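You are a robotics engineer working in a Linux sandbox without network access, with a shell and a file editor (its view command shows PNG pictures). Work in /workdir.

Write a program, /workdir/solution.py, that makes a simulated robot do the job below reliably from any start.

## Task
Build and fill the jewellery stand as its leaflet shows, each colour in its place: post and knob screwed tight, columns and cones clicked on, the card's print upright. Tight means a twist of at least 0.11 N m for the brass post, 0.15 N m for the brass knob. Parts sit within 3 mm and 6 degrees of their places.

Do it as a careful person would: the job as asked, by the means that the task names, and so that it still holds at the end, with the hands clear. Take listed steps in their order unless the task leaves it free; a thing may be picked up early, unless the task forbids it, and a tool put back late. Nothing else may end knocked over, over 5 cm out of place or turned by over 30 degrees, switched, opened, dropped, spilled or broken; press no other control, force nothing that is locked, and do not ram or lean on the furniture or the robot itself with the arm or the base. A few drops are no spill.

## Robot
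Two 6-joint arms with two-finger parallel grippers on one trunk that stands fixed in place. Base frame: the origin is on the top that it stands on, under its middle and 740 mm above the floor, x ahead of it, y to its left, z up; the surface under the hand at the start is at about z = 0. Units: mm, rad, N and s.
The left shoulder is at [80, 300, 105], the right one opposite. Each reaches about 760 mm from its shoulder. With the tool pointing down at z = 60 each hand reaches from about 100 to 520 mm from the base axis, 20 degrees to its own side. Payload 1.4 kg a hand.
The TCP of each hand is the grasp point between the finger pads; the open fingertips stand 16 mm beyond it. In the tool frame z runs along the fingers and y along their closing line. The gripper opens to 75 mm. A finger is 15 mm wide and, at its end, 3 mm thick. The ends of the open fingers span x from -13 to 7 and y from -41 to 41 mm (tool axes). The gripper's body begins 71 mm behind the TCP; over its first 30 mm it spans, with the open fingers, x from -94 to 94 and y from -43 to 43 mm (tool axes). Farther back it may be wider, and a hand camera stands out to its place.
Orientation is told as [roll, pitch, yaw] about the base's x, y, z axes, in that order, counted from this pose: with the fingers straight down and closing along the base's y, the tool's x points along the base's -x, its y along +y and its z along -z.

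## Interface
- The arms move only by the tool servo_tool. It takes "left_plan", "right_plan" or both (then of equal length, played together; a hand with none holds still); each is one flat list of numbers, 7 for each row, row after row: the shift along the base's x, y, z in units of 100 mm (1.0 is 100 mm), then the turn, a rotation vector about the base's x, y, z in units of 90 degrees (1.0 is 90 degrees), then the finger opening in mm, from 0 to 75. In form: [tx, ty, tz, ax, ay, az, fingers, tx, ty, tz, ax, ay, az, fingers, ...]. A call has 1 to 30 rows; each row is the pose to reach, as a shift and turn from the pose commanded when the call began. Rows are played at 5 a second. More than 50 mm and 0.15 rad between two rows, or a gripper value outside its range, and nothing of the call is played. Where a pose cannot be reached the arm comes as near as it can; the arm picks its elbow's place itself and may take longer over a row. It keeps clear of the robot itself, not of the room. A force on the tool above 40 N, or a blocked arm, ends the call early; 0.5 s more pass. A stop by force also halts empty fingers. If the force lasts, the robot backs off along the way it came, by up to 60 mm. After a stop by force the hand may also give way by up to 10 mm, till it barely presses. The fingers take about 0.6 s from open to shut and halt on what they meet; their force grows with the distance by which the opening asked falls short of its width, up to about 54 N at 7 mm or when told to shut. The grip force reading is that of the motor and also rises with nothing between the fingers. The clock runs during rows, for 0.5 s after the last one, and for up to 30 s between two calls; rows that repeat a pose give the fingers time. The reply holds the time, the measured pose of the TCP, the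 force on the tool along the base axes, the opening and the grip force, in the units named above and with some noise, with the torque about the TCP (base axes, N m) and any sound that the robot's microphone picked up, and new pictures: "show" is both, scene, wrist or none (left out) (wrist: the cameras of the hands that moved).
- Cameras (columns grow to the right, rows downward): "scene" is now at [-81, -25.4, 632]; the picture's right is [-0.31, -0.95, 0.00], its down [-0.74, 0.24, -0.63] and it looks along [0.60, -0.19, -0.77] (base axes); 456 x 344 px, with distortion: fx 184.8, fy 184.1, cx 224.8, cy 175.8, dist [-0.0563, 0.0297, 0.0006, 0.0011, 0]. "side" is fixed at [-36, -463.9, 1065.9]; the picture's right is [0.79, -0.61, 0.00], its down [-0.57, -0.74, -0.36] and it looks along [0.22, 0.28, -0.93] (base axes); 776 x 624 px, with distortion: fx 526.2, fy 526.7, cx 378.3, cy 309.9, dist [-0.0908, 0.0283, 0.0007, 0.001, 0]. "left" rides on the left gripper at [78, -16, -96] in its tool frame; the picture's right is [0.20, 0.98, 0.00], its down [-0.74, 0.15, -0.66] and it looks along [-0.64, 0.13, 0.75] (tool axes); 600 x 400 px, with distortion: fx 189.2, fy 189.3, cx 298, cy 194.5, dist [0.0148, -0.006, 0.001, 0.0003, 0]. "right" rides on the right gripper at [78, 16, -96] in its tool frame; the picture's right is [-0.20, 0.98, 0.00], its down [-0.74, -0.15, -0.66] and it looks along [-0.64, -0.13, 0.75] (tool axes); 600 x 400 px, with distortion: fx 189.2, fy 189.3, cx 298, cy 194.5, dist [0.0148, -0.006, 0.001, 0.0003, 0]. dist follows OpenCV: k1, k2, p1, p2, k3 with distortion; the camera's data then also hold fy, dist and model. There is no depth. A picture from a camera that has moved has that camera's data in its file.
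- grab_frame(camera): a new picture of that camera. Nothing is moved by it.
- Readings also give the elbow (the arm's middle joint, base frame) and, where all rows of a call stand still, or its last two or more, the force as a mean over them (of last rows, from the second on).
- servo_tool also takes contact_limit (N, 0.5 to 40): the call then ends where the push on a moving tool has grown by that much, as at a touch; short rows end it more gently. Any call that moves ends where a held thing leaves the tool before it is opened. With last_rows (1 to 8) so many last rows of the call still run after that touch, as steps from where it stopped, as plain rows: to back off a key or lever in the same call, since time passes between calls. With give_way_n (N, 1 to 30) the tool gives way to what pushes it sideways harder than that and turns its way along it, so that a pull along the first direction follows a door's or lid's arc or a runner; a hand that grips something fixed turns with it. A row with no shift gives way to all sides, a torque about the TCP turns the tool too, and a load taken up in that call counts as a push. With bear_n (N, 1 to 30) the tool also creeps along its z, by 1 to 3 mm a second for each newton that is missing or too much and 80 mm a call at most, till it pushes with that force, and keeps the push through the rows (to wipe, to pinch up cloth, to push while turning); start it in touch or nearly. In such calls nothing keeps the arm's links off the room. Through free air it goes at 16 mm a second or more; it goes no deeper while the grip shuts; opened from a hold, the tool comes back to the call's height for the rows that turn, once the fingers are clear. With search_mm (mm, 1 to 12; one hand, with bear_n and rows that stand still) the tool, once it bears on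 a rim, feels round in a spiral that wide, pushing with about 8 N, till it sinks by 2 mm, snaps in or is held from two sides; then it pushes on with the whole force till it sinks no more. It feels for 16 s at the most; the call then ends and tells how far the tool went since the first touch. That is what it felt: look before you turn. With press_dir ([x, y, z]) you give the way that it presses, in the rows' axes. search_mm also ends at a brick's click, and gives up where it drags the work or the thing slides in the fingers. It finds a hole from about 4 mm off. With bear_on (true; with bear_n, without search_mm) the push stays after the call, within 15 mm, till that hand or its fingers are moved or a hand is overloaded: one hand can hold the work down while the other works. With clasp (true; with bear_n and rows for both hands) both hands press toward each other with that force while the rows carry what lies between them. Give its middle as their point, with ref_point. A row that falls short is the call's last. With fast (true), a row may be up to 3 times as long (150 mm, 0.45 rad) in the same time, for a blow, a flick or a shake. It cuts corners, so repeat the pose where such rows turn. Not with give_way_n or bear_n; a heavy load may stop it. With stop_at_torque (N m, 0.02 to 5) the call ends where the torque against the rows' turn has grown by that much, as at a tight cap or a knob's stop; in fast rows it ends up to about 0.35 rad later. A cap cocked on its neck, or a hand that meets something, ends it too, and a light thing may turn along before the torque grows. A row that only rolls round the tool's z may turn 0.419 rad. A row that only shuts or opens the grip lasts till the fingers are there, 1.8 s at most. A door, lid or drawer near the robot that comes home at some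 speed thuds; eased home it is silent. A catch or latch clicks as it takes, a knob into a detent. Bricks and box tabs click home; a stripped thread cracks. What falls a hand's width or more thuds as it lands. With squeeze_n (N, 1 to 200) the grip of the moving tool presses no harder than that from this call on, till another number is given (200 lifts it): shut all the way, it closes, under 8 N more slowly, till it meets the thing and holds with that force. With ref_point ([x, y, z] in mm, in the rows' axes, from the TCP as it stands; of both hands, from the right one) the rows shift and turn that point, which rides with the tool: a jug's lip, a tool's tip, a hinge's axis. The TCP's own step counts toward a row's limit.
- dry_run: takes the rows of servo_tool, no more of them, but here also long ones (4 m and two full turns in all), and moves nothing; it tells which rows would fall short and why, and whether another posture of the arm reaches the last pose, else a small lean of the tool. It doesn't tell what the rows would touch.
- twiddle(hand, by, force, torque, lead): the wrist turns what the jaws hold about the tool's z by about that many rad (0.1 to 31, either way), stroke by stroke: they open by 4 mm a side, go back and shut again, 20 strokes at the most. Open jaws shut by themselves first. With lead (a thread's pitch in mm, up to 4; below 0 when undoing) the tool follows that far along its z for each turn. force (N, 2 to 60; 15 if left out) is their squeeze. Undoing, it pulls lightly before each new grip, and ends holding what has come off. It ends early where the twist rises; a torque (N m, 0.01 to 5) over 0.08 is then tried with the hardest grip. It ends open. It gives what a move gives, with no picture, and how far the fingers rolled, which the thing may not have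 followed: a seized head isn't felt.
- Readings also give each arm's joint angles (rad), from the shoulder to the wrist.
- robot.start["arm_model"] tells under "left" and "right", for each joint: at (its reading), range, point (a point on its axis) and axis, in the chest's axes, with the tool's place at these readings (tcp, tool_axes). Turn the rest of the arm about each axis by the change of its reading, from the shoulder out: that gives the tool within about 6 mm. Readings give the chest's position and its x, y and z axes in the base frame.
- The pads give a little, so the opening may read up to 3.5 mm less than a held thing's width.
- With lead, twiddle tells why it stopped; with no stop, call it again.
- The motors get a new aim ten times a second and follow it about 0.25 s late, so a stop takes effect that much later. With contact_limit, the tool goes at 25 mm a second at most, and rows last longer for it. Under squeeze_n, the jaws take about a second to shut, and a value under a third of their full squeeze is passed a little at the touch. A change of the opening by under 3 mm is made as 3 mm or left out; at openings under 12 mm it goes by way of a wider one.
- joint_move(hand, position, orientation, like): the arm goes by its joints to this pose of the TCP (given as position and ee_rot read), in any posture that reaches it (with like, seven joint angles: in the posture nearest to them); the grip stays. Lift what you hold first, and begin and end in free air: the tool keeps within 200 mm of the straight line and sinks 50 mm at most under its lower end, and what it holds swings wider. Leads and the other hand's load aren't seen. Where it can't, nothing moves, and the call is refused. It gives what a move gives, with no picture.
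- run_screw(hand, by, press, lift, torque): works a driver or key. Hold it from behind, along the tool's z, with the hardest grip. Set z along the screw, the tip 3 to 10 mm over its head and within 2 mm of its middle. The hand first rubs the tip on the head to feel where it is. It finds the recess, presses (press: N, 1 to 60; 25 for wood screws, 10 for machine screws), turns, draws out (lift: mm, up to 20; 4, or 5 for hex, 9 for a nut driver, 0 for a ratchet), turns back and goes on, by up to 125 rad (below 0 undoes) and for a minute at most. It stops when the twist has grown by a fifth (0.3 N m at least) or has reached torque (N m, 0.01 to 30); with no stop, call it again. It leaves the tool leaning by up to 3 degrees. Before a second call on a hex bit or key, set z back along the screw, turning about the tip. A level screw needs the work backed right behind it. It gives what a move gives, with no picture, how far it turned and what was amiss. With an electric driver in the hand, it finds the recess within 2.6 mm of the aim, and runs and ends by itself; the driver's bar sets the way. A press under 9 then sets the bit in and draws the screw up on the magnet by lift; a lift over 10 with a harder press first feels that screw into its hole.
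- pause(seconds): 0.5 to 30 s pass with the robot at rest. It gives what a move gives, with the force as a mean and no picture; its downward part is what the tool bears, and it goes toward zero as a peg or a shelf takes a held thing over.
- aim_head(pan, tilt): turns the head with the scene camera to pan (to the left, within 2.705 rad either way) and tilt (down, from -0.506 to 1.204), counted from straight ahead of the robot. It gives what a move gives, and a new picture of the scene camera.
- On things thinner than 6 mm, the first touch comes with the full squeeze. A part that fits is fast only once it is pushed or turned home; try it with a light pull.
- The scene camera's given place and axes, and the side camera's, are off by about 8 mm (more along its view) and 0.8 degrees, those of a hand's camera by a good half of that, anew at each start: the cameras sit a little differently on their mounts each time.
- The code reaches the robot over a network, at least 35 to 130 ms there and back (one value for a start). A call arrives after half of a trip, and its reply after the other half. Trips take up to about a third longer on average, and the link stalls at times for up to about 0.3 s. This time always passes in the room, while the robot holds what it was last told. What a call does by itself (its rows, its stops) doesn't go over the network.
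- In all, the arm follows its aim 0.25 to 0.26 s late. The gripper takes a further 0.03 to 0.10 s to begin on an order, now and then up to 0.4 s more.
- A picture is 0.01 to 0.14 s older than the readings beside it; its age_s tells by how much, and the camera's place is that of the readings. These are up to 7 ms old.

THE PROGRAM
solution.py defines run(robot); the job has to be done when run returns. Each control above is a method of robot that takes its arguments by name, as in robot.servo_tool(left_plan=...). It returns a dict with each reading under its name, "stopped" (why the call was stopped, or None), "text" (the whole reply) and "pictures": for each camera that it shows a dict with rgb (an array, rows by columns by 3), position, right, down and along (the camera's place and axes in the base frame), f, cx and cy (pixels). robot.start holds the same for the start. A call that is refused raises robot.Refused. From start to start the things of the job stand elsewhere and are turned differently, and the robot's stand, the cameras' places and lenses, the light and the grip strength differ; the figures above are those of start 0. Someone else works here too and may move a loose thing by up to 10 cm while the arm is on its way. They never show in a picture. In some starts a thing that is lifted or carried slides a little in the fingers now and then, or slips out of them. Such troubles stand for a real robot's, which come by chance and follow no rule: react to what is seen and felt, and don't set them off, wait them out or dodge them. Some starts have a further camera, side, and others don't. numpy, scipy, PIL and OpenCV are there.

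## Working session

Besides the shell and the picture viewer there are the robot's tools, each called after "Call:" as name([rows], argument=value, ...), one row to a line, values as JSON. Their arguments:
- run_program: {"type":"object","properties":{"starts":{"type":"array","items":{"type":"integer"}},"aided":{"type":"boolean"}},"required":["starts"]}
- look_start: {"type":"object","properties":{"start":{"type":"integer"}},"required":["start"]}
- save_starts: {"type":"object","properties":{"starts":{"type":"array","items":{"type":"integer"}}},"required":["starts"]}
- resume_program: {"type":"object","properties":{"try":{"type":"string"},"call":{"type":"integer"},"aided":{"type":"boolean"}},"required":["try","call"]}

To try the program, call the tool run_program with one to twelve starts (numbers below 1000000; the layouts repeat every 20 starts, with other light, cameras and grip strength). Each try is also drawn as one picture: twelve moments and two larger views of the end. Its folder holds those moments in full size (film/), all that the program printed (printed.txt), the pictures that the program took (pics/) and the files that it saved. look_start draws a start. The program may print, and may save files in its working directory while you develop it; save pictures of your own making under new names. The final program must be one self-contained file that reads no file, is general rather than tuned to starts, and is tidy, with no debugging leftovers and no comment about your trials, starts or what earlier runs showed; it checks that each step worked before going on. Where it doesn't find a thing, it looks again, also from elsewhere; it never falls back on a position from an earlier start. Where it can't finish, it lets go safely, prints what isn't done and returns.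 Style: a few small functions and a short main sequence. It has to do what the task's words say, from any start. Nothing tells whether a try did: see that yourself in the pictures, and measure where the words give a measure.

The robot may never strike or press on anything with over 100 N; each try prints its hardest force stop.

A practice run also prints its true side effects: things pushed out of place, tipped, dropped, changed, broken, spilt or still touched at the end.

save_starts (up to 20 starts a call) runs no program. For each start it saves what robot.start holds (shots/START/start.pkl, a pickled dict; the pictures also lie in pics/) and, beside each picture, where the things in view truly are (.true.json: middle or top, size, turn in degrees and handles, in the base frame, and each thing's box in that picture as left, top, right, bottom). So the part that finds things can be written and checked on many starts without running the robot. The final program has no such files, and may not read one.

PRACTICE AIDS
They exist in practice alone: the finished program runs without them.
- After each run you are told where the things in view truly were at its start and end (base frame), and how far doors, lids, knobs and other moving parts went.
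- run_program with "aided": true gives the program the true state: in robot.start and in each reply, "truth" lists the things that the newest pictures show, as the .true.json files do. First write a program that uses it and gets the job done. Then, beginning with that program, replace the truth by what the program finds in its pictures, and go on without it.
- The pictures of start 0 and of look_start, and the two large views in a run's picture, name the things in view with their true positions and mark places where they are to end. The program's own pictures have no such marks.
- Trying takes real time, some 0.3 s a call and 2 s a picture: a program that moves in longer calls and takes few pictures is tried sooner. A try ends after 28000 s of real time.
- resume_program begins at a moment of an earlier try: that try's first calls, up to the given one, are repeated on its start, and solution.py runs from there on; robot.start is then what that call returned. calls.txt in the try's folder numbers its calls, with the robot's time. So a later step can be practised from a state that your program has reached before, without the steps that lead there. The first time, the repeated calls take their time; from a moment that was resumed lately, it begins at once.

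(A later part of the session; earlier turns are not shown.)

```bash
cd /workdir; ls; ls src; cat build.sh; wc -l src/*
```

```text
D.pkl
Derr.pkl
F.pkl
G.pkl
V.pkl
__pycache__
an1.py
an2.py
an3.py
base0.py
base1.py
body.py
build.sh
calls.py
cam.py
dev.py
devlog.py
eng.py
err1.py
fing.py
hull.py
kin.py
leaf.py
lib.py
lib0.py
lp.py
mont.py
mount.pkl
pics
replay.py
runs
shapefit.py
shots
solution.py
src
src_old3
start0
sv.py
t1.py
t10.py
t11.py
t12.py
t2.py
t3.py
t4.py
t5.py
t6.py
t7.py
t8.py
t9.py
v
x1.py
x2.py
x2b.py
x3.py
x4.py
x4b.py
x5.py
x6.py
a_geom.py
b_shapes.py
c_vision.py
d_arm.py
e_plan.py
f_cell.py
g_hand.py
#!/bin/bash
# usage: build.sh [body]   (default: src/z_main.py)
cd /workdir
cat src/[a-y]_*.py > lib.py
cat lib.py ${1:-src/z_main.py} > solution.py
python3 -m py_compile solution.py
  106 src/a_geom.py
  227 src/b_shapes.py
  234 src/c_vision.py
  285 src/d_arm.py
   82 src/e_plan.py
  186 src/f_cell.py
   49 src/g_hand.py
 1169 total
```

```bash
cd /workdir; cat src/a_geom.py src/b_shapes.py
```

```text
"""Builds and fills the jewellery stand.

The arms' readings are a few degrees off, so each arm first calibrates itself
against the marble base. Every part is then found, gripped and set down by
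fitting its known outline to the pictures of the hand camera.
Lengths are in mm, angles in rad. A pose is (position, rotation matrix).
"""
import contextlib
import functools
import itertools

import cv2
import numpy as np
from scipy.spatial.transform import Rotation

UP = np.array([0.0, 0.0, 1.0])
EYE = np.eye(3)
ORIGIN = (np.zeros(3), EYE)


class Trouble(Exception):
    """A step did not work."""


# ---------------------------------------------------------------- geometry

def vec(*values):
    return np.array(values, float)


def unit(v):
    return v / (np.linalg.norm(v, axis=-1, keepdims=True) + 1e-12)


def rot(rotvec):
    return cv2.Rodrigues(np.asarray(rotvec, float))[0]


def rotvec(R):
    return Rotation.from_matrix(R).as_rotvec()


def about(axis, angle):
    """Rotation matrices about coordinate axis 0, 1 or 2, for an angle or an array of them."""
    c, s = np.cos(angle), np.sin(angle)
    i, j = (axis + 1) % 3, (axis + 2) % 3
    R = np.zeros(np.shape(angle) + (3, 3))
    R[..., axis, axis] = 1
    R[..., i, i], R[..., j, j], R[..., j, i], R[..., i, j] = c, c, s, -s
    return R


def wrap(angle):
    return (angle + np.pi) % (2 * np.pi) - np.pi


def compose(a, b):
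    return a[0] + a[1] @ b[0], a[1] @ b[1]


def inverse(a):
    return -a[1].T @ a[0], a[1].T


def apply(pose, points):
    return np.asarray(points, float) @ pose[1].T + pose[0]


def nudged(pose, change):
    """The pose shifted by change[:3] and turned about its own origin by change[3:]."""
    return pose[0] + change[:3], rot(change[3:]) @ pose[1]


def difference(a, b):
    return np.r_[a[0] - b[0], rotvec(a[1] @ b[1].T)]


def slopes(function, size, step=1e-5):
    """Jacobian of a function at the zero vector of this size."""
    at_zero = function(np.zeros(size))
    return np.array([(function(e * step) - at_zero) / step for e in np.eye(size)]).T


def lifted(pose, height):
    return pose[0] + UP * height, pose[1]


def yaw_of(R):
    return np.arctan2(R[1, 0], R[0, 0])


def hand_axes(yaw, lean):
    """Tool axes with the camera behind the fingers as seen along yaw, the fingertips leaning forward."""
    return about(2, yaw) @ about(1, np.pi - np.asarray(lean))


def heading(R):
    """Yaw and lean of tool axes."""
    return np.arctan2(-R[0, 1], R[1, 1]), np.arctan2(-R[2, 0], -R[2, 2])
import pickle #D
np.set_printoptions(precision=1, suppress=True, linewidth=200, legacy='1.25') #D
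def say(*a): print(*a, file=open('dbg.txt', 'a')) #D
SC = vec(1, 1, 1, 1e3, 1e3, 1e3) #D
def brief(r, s='right'): return 't%.0f F%s M%s w%.1f f%.0f %s' % (r['time'], r[s+'_force'], r[s+'_moment'], r[s+'_grip_width'], r[s+'_grip_force'], ' '.join(l for l in r['text'].split('\n') if not l.startswith(('left_', 'right_', 'chest', 'head', 'time')) and 'allow a turn' not in l)[:200]) #D
def flat(x): return ('T', x.name, [k for k, v in globals().items() if v is x.shape][:1], x.tint, x.pose) if isinstance(x, Thing) else [flat(y) for y in x] if isinstance(x, list) else x #D
def keep(tag, view, **k): pickle.dump((tag, view.arm.reply['time'], {**view.picture, 'rgb': cv2.imencode('.png', view.picture['rgb'])[1]}, view.pose, cv2.imencode('.png', np.uint8(view.free))[1], {n: flat(x) for n, x in k.items()}), open('views.pkl', 'ab')) #D

# ---------------------------------------------------------------- the kit

class Lathe:
    """A round part: its profile as (radius, height) from the foot up, and the radius and height of its bore."""

    def __init__(self, profile, bore=0.0, bore_height=0.0):
        self.profile, self.bore, self.bore_height, self.step = np.array(profile, float), bore, bore_height, 1.5
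        self.radius, self.height = self.profile.max(0)
        pieces = zip(self.profile, self.profile[1:])
        self.slices = np.vstack([np.linspace(a, b, 2 + int(abs(b[1] - a[1]) / 1.5)) for a, b in pieces])

    def covers(self, eye, points, grow=0.0, far=np.inf):
        """Which rays from the eye through the points meet the part (in its own frame) within far lengths."""
        ray = points - eye
        t = (self.slices[:, 1] - eye[2]) / (ray[:, 2:] + 1e-9)
        rho = np.hypot(eye[0] + ray[:, :1] * t, eye[1] + ray[:, 1:2] * t)
        meets = (rho <= self.slices[:, 0] + grow) & (t > 0) & (t < far)
        return meets.any(1) & ~(rho[:, self.slices[:, 1] <= self.bore_height] < self.bore - grow).all(1)

    def distance(self, points):
        rho, z = np.hypot(points[..., :1], points[..., 1:2]), points[..., 2:]
        radii, levels = self.profile.T
        aside = np.maximum(rho - np.maximum(radii[1:], radii[:-1]), 0)
        return np.hypot(aside, np.maximum(np.maximum(levels[:-1] - z, z - levels[1:]), 0)).min(-1)

    def balls(self):
        """Small balls (x, y, z, radius) that stand for its surface."""
        a = np.linspace(0, 2 * np.pi, 4 + int(self.radius / 3), endpoint=False)
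        rims = np.vstack([self.profile, self.slices[::8]])
        return np.vstack([np.c_[r * np.cos(a), r * np.sin(a), z + 0 * a, 0 * a] for r, z in rims])

    def outline(self, eye, step=1.5):
        """Points of the outline seen from the eye, and their outward normals; but for a bored part's glossy underside."""
        facing, away = np.arctan2(eye[1], eye[0]), np.hypot(eye[0], eye[1])
        rims = list(self.profile) + [(self.bore, z) for z in (0, self.bore_height) if self.bore]
        points, tangents = [], []
        for r, z in rims:
            a = facing + np.linspace(0, 2 * np.pi, max(10, int(2 * np.pi * r / step)), endpoint=False)
            points.append(np.c_[r * np.cos(a), r * np.sin(a), z + 0 * a])
            tangents.append(np.c_[-np.sin(a), np.cos(a), 0 * a])
        for (r0, z0), (r1, z1) in zip(self.profile, self.profile[1:]):
            slope = (r1 - r0) / max(z1 - z0, 1e-6)
            reach, n = r0 + slope * (eye[2] - z0), int((z1 - z0) / step)
            if n and abs(reach) < away:
                z = z0 + (z1 - z0) * (np.arange(n) + 0.5) / n
                r = r0 + slope * (z - z0)
                for a in facing + np.arccos(reach / away) * vec(1, -1):
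                    points.append(np.c_[r * np.cos(a), r * np.sin(a), z])
                    tangents.append(np.tile([slope * np.cos(a), slope * np.sin(a), 1], (n, 1)))
        points = np.vstack(points)
        normals = unit(np.cross(points - eye, np.vstack(tangents)))
        ahead, behind = (self.covers(eye, points + s * normals) for s in (0.25, -0.25))
        normals[ahead] *= -1
        mirroring = (self.bore > 0) & (np.hypot(*points.T[:2]) > self.bore + 1) & (normals[:, 2] < -0.3)
        keep = (ahead != behind) & ~mirroring
        return points[keep], normals[keep]


class Block:
    """A box standing on its foot, with chamfers along its top and bottom."""

    def __init__(self, length, width, low, high, chamfer=0.0):
        self.half, self.low, self.height, self.chamfer = vec(length, width) / 2, low, high, chamfer
        self.radius, self.step = np.linalg.norm(self.half), max(1.5, length / 100)

    def distance(self, points):
        inside = np.clip(points, np.r_[-self.half, self.low], np.r_[self.half, self.height])
        return np.linalg.norm(points - inside, axis=-1)

    def balls(self):
        xs = np.linspace(-self.half[0], self.half[0], 7)
        return np.array(list(itertools.product(xs, [0], np.linspace(self.low, self.height, 4), [self.half[1]])))

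    def covers(self, eye, points, grow=0.0, far=np.inf):
        ray = points - eye + 1e-9
        a = (np.r_[-self.half - grow, self.low] - eye) / ray
        b = (np.r_[self.half + grow, self.height + grow] - eye) / ray
        enter, leave = np.minimum(a, b).max(1), np.maximum(a, b).min(1)
        return (enter < leave) & (leave > 0) & (enter < far)

    def outline(self, eye, step=1.5):
        c, points, normals = self.chamfer, [], []
        for axis, sign in itertools.product((0, 1), (1, -1)):
            out, along, half = sign * EYE[axis], EYE[1 - axis], self.half[axis]
            corners = np.array([(half - c, self.low), (half, self.low + c),
                                (half, self.height - c), (half - c, self.height)])
            d, z = corners[np.argmax((corners[:, 0] - eye @ out) / (eye[2] - corners[:, 1]))]
            end = self.half[1 - axis] - 2 * c - 1
            line = d * out + z * UP + np.arange(-end, end, step)[:, None] * along
            normal = unit(np.cross(line - eye, along))
            points.append(line)
            normals.append(normal * np.sign(normal @ out)[:, None])
        for corner in itertools.product((1, -1), (1, -1)):
            z = np.arange(self.low + c + 1, self.height - c - 1, step)
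            line = np.c_[np.tile(self.half * corner, (len(z), 1)), z]
            normal = unit(np.cross(line - eye, UP))
            normal *= np.sign(normal[:, :2] @ (self.half * corner))[:, None]
            free = ~self.covers(eye, line + 0.25 * normal)
            points.append(line[free])
            normals.append(normal[free])
        return np.vstack(points), np.vstack(normals)


class Jaws:
    """The edges of the fingers that a hand camera sees, in the tool frame."""
    radius, height, step = 60, 0, 1.5
    # from, to, the stretch between them that is used, outward; y counts from the pad
    EDGES = [((7.81, 1.02, 16), (7.98, 6.48, -14.87), (0.15, 0.8, 10), (0, 1, 0)),
             ((7.98, 6.48, -14.87), (8.14, 21.88, -52.25), (0.15, 0.9, 20), (0, 1, 0)),
             ((-5.19, -1.15, 10.54), (-40.49, 1.05, -28.96), (0.2, 1, 20), (0, -1, 0)),
             ((4.8, 0.8, 16), (4.8, 1, 16), (0, 1, 3), (1, 0, 1))]

    def __init__(self, opening):
        self.opening = opening

    def outline(self, eye, step=None):
        points, normals = [], []
        for (a, b, stretch, outward), mirror in itertools.product(self.EDGES, (vec(1, 1, 1), vec(1, -1, 1))):
            a, b = (mirror * (vec(0, self.opening / 2, 0) + end) for end in (a, b))
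            points.append(a + np.linspace(*stretch)[:, None] * (b - a))
            normal = unit(np.cross(points[-1] - eye, b - a))
            normals.append(normal * np.sign(normal @ (mirror * outward))[:, None])
        return np.vstack(points), np.vstack(normals)


TOP = 18.0
SLAB = Block(299.6, 169.6, 2, TOP, 2)
SLOT = Block(67.5, 13.7, 0, 11.4)
BIG_PEG = Lathe([(5.7, 0), (5.7, 17.8), (4, 19.5)])
SMALL_PEG = Lathe([(3.75, 0), (3.75, 7.9)])
STUD = Lathe([(2.95, 0), (2.95, 10.1), (2.6, 10.4)])
POST = Lathe([(10.5, 0), (10.5, 20.7), (7.8, 20.7), (7.8, 84.6), (10.8, 84.6), (10.8, 89.7), (2.9, 89.7), (2.9, 103.7)])
DISH = Lathe([(34.5, 0), (36, 3), (36, 15.5), (35.2, 16.5)], 3.5, 3)
KNOB = Lathe([(7.6, 0), (7.6, 17.8), (12.1, 18), (12.7, 20), (12.7, 28.1), (11.7, 29.9)])
COLUMN = Lathe([(24.7, 0), (24.7, 69), (19, 81.5)])
CONE = Lathe([(13.7, 0), (13.7, 10.5), (6.7, 10.5), (6.7, 29), (2.7, 44)])
BANGLE = Lathe([(32, 0), (34.3, 3), (35, 8), (34.3, 13), (32, 16)], 28, 16)
RING = Lathe([(10.8, 0), (11.7, 2.5), (11.7, 7.5), (10.8, 10)], 8.5, 10)
CARD = Block(60, 3, 0, 45)
BOARD = Block(92, 112, 0, 7.5)
LEAFLET = Block(418, 297, 0, 3)

# Places on the base, in its own frame: x to the right, y to the back.
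POST_PLACE = vec(0, 40, TOP)
COLUMN_PLACES = [vec(-100, 35, TOP), vec(100, 35, TOP)]
CONE_PLACES = [vec(-110, -50, TOP), vec(-55, -50, TOP), vec(0, -50, TOP)]
CARD_PLACE = vec(95, -55, TOP)


class Thing:
    """A shape of some tint at a pose."""

    def __init__(self, name, shape, tint, position=(0, 0, 0), axes=EYE):
        self.name, self.shape, self.tint = name, shape, tint
        self.pose = (np.array(position, float), axes)

    def at(self, pose):
        return Thing(self.name, self.shape, self.tint, *pose)

    def carried(self, frame):
        """This thing, given in a frame, as it stands where that frame is given."""
        return self.at(compose(frame, self.pose))

    def outline(self, eye, step=1.5):
        points, normals = self.shape.outline(apply(inverse(self.pose), eye), step)
        return apply(self.pose, points), normals @ self.pose[1].T

    def hides(self, eye, points, tint):
        """Which outline points of this tint lie behind the thing, or before it without contrast."""
        back, far = inverse(self.pose), np.inf if tint == self.tint else 0.98
        return self.shape.covers(apply(back, eye), apply(back, points), 1.2, far)

    def may_hide(self, eye, other):
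        """A quick test whether the two can overlap as seen from the eye."""
        rays = [apply(t.pose, UP * t.shape.height / 2) - eye for t in (self, other)]
        sizes = [np.hypot(t.shape.radius, t.shape.height / 2) + 3 for t in (self, other)]
        wide = sum(np.arcsin(min(1, size / np.linalg.norm(ray))) for size, ray in zip(sizes, rays))
        return np.arccos(min(1, unit(rays[0]) @ unit(rays[1]))) < wide

    def distance(self, points):
        return self.shape.distance(apply(inverse(self.pose), points))

    @property
    def balls(self):
        balls = self.shape.balls()
        return np.c_[apply(self.pose, balls[:, :3]), balls[:, 3]]

    @property
    def top(self):
        return self.balls[:, 2].max()


class Part:
    """A loose thing, or several that stand together, and where it was last seen."""

    def __init__(self, *pieces, pose=None):
        self.pieces, self.pose, self.found = list(pieces), pose, pose is not None
        self.dropped, self.phantoms = False, []

    def piece(self, name):
        return next((piece for piece in self.pieces if piece.name == name), None)

    def things(self):
        return [piece.carried(self.pose) for piece in self.pieces] if self.pose else []

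    def lose(self):
        self.found = False
        self.phantoms.append(self.pose[0])


def bare_base():
    """The pieces of the empty base, in its own frame."""
    pegs = [(BIG_PEG, p) for p in COLUMN_PLACES] + [(SMALL_PEG, p) for p in CONE_PLACES] + [(STUD, POST_PLACE)]
    return [Thing("slab", SLAB, "light"), Thing("slot", SLOT, "brass", CARD_PLACE)] + [
        Thing("peg", shape, "brass", place) for shape, place in pegs]


def kit():
    """The loose parts, the more telling ones first."""
    holder = Part(Thing("holder", BOARD, "brass"), Thing("post", POST, "brass", (0, 31, 8)),
                  Thing("card", CARD, "light", (0, -35, 8)))
    things = [Thing("column", COLUMN, "black")] * 2 + [Thing("dish", DISH, "mint")] + [Thing("cone", CONE, "black")] * 3
    things += [Thing(tint + " bangle", BANGLE, tint) for tint in ("red", "blue", "yellow", "green", "purple")]
    things += [Thing("white bangle", BANGLE, "light"), Thing("knob", KNOB, "brass"), Thing("gold ring", RING, "brass"),
               Thing("pink ring", RING, "pink"), Thing("teal ring", RING, "teal")]
    return [holder] + [Part(thing) for thing in things]
```

```bash
cd /workdir; cat src/c_vision.py
```

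```text
# ---------------------------------------------------------------- pictures

# tint: (hue, half width of its hues, least saturation)
HUES = {"brass": (38, 20, 0.5), "red": (0, 14, 0.5), "yellow": (45, 16, 0.5), "green": (130, 30, 0.3),
        "blue": (220, 24, 0.35), "purple": (282, 28, 0.3), "pink": (342, 18, 0.33),
        "teal": (172, 24, 0.3), "mint": (160, 45, 0.08)}

# One finger and the gripper's body as convex pieces, in the tool frame; y counts from the pad.
FINGER = [[(6, 0, 16), (6, 2.5, 16), (-8, 0, 14), (-8, 2.5, 14), (8, 0, -15), (8, 6.5, -15), (-30, 0, -15)],
          [(8, 0, -15), (8, 6.5, -15), (-30, 0, -15), (8, 0, -62), (8, 22, -52), (8, 23, -66),
           (-72, 0, -62), (-72, 23, -62)]]
EDGE_NOISE = 0.7
BODY = list(itertools.product((7, -80), (-62, 62), (-60, -85)))


def ramp(x, low, high):
    return np.clip((x - low) / (high - low), 0, 1)


def sample(image, pixels):
    flat = np.ascontiguousarray(pixels.reshape(-1, 2), np.float32)
    padded = np.resize(flat, (-(-len(flat) // 1024) + 1, 1024, 2)) if len(flat) else np.zeros((1, 1, 2), "f")
    values = cv2.remap(image, padded, None, cv2.INTER_LINEAR, borderMode=cv2.BORDER_REPLICATE)
    return values.reshape((-1,) + image.shape[2:])[:len(flat)].reshape(pixels.shape[:-1] + image.shape[2:])


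class View:
    """A picture, the pose of its camera, and which of its pixels the hand itself hides."""

    def __init__(self, picture, pose=None):
        given = np.array([picture["right"], picture["down"], picture["along"]]).T
        self.picture, self.pose = picture, pose or (np.array(picture["position"]), rot(rotvec(given)))
        self.rgb = picture["rgb"].astype(np.float32)
        self.free = np.zeros(self.rgb.shape[:2], np.float32)
        self.free[3:-3, 3:-3] = 1
        self.maps = {}

    def pixels(self, local):
        """Pixels of points given in the camera's frame."""
        p = self.picture
        k1, k2, p1, p2 = p["dist"][:4]
        depth = np.maximum(local[..., 2], 1e-3)
        x, y = local[..., 0] / depth, local[..., 1] / depth
        r2 = np.minimum(x * x + y * y, 4.5)
        k = 1 + k1 * r2 + k2 * r2 * r2
        u = p["f"] * (x * k + 2 * p1 * x * y + p2 * (r2 + 2 * x * x)) + p["cx"]
        v = p["fy"] * (y * k + p1 * (r2 + 2 * y * y) + 2 * p2 * x * y) + p["cy"]
        return np.where(local[..., 2:] > 10, np.clip(np.stack([u, v], -1), -3000, 3000), -3000)

    def project(self, points, pose=None):
        position, axes = pose or self.pose
        return self.pixels((points - position) @ axes)

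    def trace(self, points, normals):
        """Pixels of outline points, and the outline's outward directions there."""
        pixels = self.project(points)
        along = self.project(points + 0.1 * unit(np.cross(normals, points - self.pose[0]))) - pixels
        across = unit(along[:, ::-1] * [1, -1])
        outward = self.project(points + 0.1 * normals) - pixels
        return pixels, across * np.sign((across * outward).sum(1))[:, None]

    def hide_hand(self, mount, opening, margin):
        pieces = [np.array(BODY, float)]
        pieces += [(np.array(piece) + [0, opening / 2, 0]) * [1, s, 1] for piece in FINGER for s in (1, -1)]
        hidden = np.zeros(self.free.shape, np.uint8)
        for piece in pieces:
            cv2.fillConvexPoly(hidden, cv2.convexHull(np.round(self.project(piece, mount)).astype(np.int32)), 1)
        disc = cv2.getStructuringElement(cv2.MORPH_ELLIPSE, (2 * margin + 1,) * 2)
        self.free[cv2.dilate(hidden, disc) > 0] = 0

    def hsv(self):
        """Hue, saturation and value, with the colour cast of the grey surfaces taken out."""
        rgb = cv2.GaussianBlur(self.rgb, (0, 0), 0.6)
        high, low = rgb.max(2), rgb.min(2)
        grey = (high - low < 0.3 * high) & (high > 90) & (high < 235)
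        cast = np.median(rgb[grey], 0) if grey.sum() > 500 else np.ones(3, np.float32)
        return cv2.split(cv2.cvtColor(rgb * (cast.mean() / cast), cv2.COLOR_RGB2HSV))

    def likeness(self, tint):
        """A map that steps up by about 1 where a thing of this tint begins."""
        if tint not in self.maps:
            hue, saturation, value = self.hsv
            if tint in HUES:
                middle, width, least = HUES[tint]
                off = np.abs((hue - middle + 180) % 360 - 180)
                like = ramp(-off, -width - 8, -width) * ramp(saturation, 0.6 * least, 1.2 * least)
                like *= ramp(value, 12, 28) * (ramp(-saturation, -0.42, -0.32) if tint == "mint" else 1)
            elif tint == "light":
                like = 4.0 * np.log(value + 15) - 3 * ramp(saturation, 0.3, 0.5)
            elif tint == "black":
                like = -2.0 * np.log(np.minimum(value, 125) + 8)
            else:
                like = -3.0 * np.log(value + 15)
            self.maps[tint] = like.astype(np.float32)
        return self.maps[tint]

    def contrast(self, tint, pixels, outward, gap):
        """How well the picture shows an edge of this tint within gap pixels: from 0 to 1, 0 where hidden."""
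        if (tint, gap) not in self.maps:
            self.maps[tint, gap] = cv2.GaussianBlur(self.likeness(tint), (0, 0), 0.4 * gap)
        like = self.maps[tint, gap]
        inner, outer = pixels - gap * outward, pixels + gap * outward
        step = np.clip(sample(like, inner) - sample(like, outer), -0.3, 1)
        return step * sample(self.free, inner) * sample(self.free, outer)

    def edges(self, tint, pixels, outward, reach):
        """The nearest edges of this tint across an outline: their pixels, and weights from 0 to 1."""
        offsets = np.arange(-reach - 2, reach + 2.1, 0.5)
        line = pixels[:, None] + offsets[:, None] * outward[:, None]
        sideways = 0.8 * outward[:, None, ::-1] * [1, -1]
        rgb, like = (sum(sample(image, line + k * sideways) for k in (-1, 0, 1)) / 3
                     for image in (self.rgb, self.likeness(tint)))
        change = 0.6 * (rgb[:, 6:-2] - rgb[:, 2:-6]) + 0.4 * (rgb[:, 7:-1] - rgb[:, 1:-7])
        strength = change[..., 2] if tint == "brass" else np.linalg.norm(change, axis=2)
        step = np.minimum(np.maximum(like[:, :-8], like[:, 2:-6]) - like[:, 8:], 1)
        peak = np.zeros(strength.shape, bool)
        peak[:, 1:-1] = (strength[:, 1:-1] >= strength[:, :-2]) & (strength[:, 1:-1] > strength[:, 2:])
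        offsets = offsets[4:-4]
        quality = peak * ramp(step, 0.15, 0.6) * ramp(strength, 3, 12)
        score = quality * np.sqrt(np.abs(strength)) * np.exp(-0.8 * (offsets / reach) ** 2)
        rows, best = np.arange(len(pixels)), np.clip(score.argmax(1), 1, len(offsets) - 2)
        before, top, after = (strength[rows, best + k] for k in (-1, 0, 1))
        shift = offsets[best] + 0.25 * np.clip((after - before) / np.maximum(2 * top - before - after, 1e-6), -1, 1)
        found = pixels + shift[:, None] * outward
        return found, quality[rows, best] * (sample(self.free, found) > 0.9)


def open_outline(view, thing, others=(), step=1.5):
    """The part of a thing's outline that is in the picture and clear of the hand and of the others."""
    eye = view.pose[0]
    points, normals = thing.outline(eye, step)
    keep = sample(view.free, view.project(points)) > 0.9
    for other in others:
        if other is not thing and keep.any() and other.may_hide(eye, thing):
            keep[keep] = ~other.hides(eye, points[keep], thing.tint)
    return points[keep], normals[keep]


def spread(*sigmas):
    return np.diag(np.square(sigmas))


def seek(view, pieces, pose, doubt, gaps=(6, 4, 2.5, 1.5), trials=1200):
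    """Random search, within the covariance doubt, for the change of pose that shows the pieces best."""
    root, best, rng = np.linalg.cholesky(doubt), np.zeros(6), np.random.default_rng(0)
    for stage, gap in enumerate(gaps):
        now = nudged(pose, best)
        changes = rng.normal(size=(trials, 6)) @ root.T * 0.45 ** stage
        changes[0], score = 0, 0
        turns = about(2, changes[:, 5]) @ about(1, changes[:, 4]) @ about(0, changes[:, 3])
        for piece in pieces:
            points, normals = piece.carried(now).outline(view.pose[0], max(2, piece.shape.radius / 12))
            moved = (points - now[0]) @ turns.transpose(0, 2, 1) + now[0] + changes[:, None, :3]
            step = view.contrast(piece.tint, view.project(moved), view.trace(points, normals)[1], gap)
            score = score + step.sum(1) / np.sqrt(len(points) + 1)
        best = difference(nudged(now, changes[np.argmax(score)]), pose)
    return best


class Fit:
    """Lays the outlines of pieces, given in the frame pose, onto the edges of a picture.

    doubt is the covariance of pose. The result has the new pose, the information that the edges give
    on it, and for each piece how many of its points were open to view and how many of them match.
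    """

    def __init__(self, view, pieces, pose, doubt, others=(), reaches=(5, 3, 2), start=None):
        self.change = np.zeros(6) if start is None else start
        for reach in reaches:
            self.pose = nudged(pose, self.change)
            things, rows = [piece.carried(self.pose) for piece in pieces], []
            for thing in things:
                points, normals = open_outline(view, thing, things + list(others), thing.shape.step)
                pixels, outward = view.trace(points, normals)
                rows.append((points, outward) + view.edges(thing.tint, pixels, outward, reach))
            points, outward, found, weights = (np.concatenate(column) for column in zip(*rows))
            local = apply(inverse(self.pose), points)
            push = np.stack([((view.project(points + 0.01 * e) - view.project(points)) * outward).sum(1)
                             for e in EYE], 1) / 0.01
            J = np.c_[push, np.cross(points - self.pose[0], push)]
            for _ in range(4):
                miss = ((view.project(apply(self.pose, local)) - found) * outward).sum(1)
                w = weights / (1 + (4 * miss / reach) ** 2) / EDGE_NOISE ** 2
                self.information = J.T @ (J * w[:, None])
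                self.doubt = np.linalg.inv(self.information + np.linalg.inv(doubt))
                self.change = self.change - self.doubt @ (J.T @ (w * miss) + np.linalg.solve(doubt, self.change))
                self.pose = nudged(pose, self.change)
        counts = [len(row[0]) for row in rows]
        matches = np.split((np.abs(miss) < 0.9) & (weights > 0.3), np.cumsum(counts)[:-1])
        self.open, self.matched = np.array(counts), np.array([m.sum() for m in matches])
        self.share = self.matched.sum() / max(self.open.sum(), 1)
        pixels_a_point = pieces[0].shape.step * view.picture["f"] / np.linalg.norm(self.pose[0] - view.pose[0])
        self.evidence = (self.matched.sum() - 0.5 * self.open.sum()) * pixels_a_point


def locate(view, pieces, pose, doubt, others=()):
    """The better of a fit that begins at the pose and one that begins with a search around it."""
    fit = Fit(view, pieces, pose, doubt, others)
    if fit.share > 0.8:
        return fit
    wide = Fit(view, pieces, pose, doubt, others, start=seek(view, pieces, pose, doubt))
    return wide if wide.matched.sum() > 1.1 * fit.matched.sum() + 3 else fit


def share_in_view(view, thing, others):
    return len(open_outline(view, thing, others)[0]) / max(len(thing.outline(view.pose[0])[0]), 1)


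def scan(view, thing, low, high, yaws=(0,), count=4):
    """The likeliest poses of a thing that stands between two corners on the table."""
    fine = float(np.clip(thing.shape.radius / 9, 2.5, 8))
    offsets = np.array([(x, y, 0) for x in np.arange(-7.5, 8) * fine for y in np.arange(-7.5, 8) * fine])
    found, like, eye = [], view.likeness(thing.tint), view.pose[0]
    for x, y in itertools.product(*(np.arange(a + 8 * fine, b + 8 * fine, 16 * fine) for a, b in zip(low, high))):
        middle = vec(x, y, thing.pose[0][2])
        pixels = view.project(middle + offsets * 1.3 + UP * thing.shape.height / 2)
        free = sample(view.free, pixels) > 0.9
        if free.mean() < 0.2 or np.linalg.norm(middle - eye) > 2.5 * eye[2] + 100:
            continue
        if thing.tint in HUES and sample(like, pixels[free]).max() < 0.3:
            continue
        for yaw in yaws:
            pose = (middle, about(2, yaw) @ thing.pose[1])
            points, normals = thing.at(pose).outline(eye, max(3, thing.shape.radius / 7))
            steps = view.contrast(thing.tint, view.project(points + offsets[:, None]), view.trace(points, normals)[1], 1.6)
            scores = steps.mean(1)
            found.append((scores.max(), (middle + offsets[scores.argmax()], pose[1])))
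    best = []
    for score, pose in sorted(found, key=lambda f: -f[0]):
        if score > 0.12 and all(np.linalg.norm(pose[0] - other[0]) > thing.shape.radius / 2 for other in best):
            best.append(pose)
    return best[:count]
```

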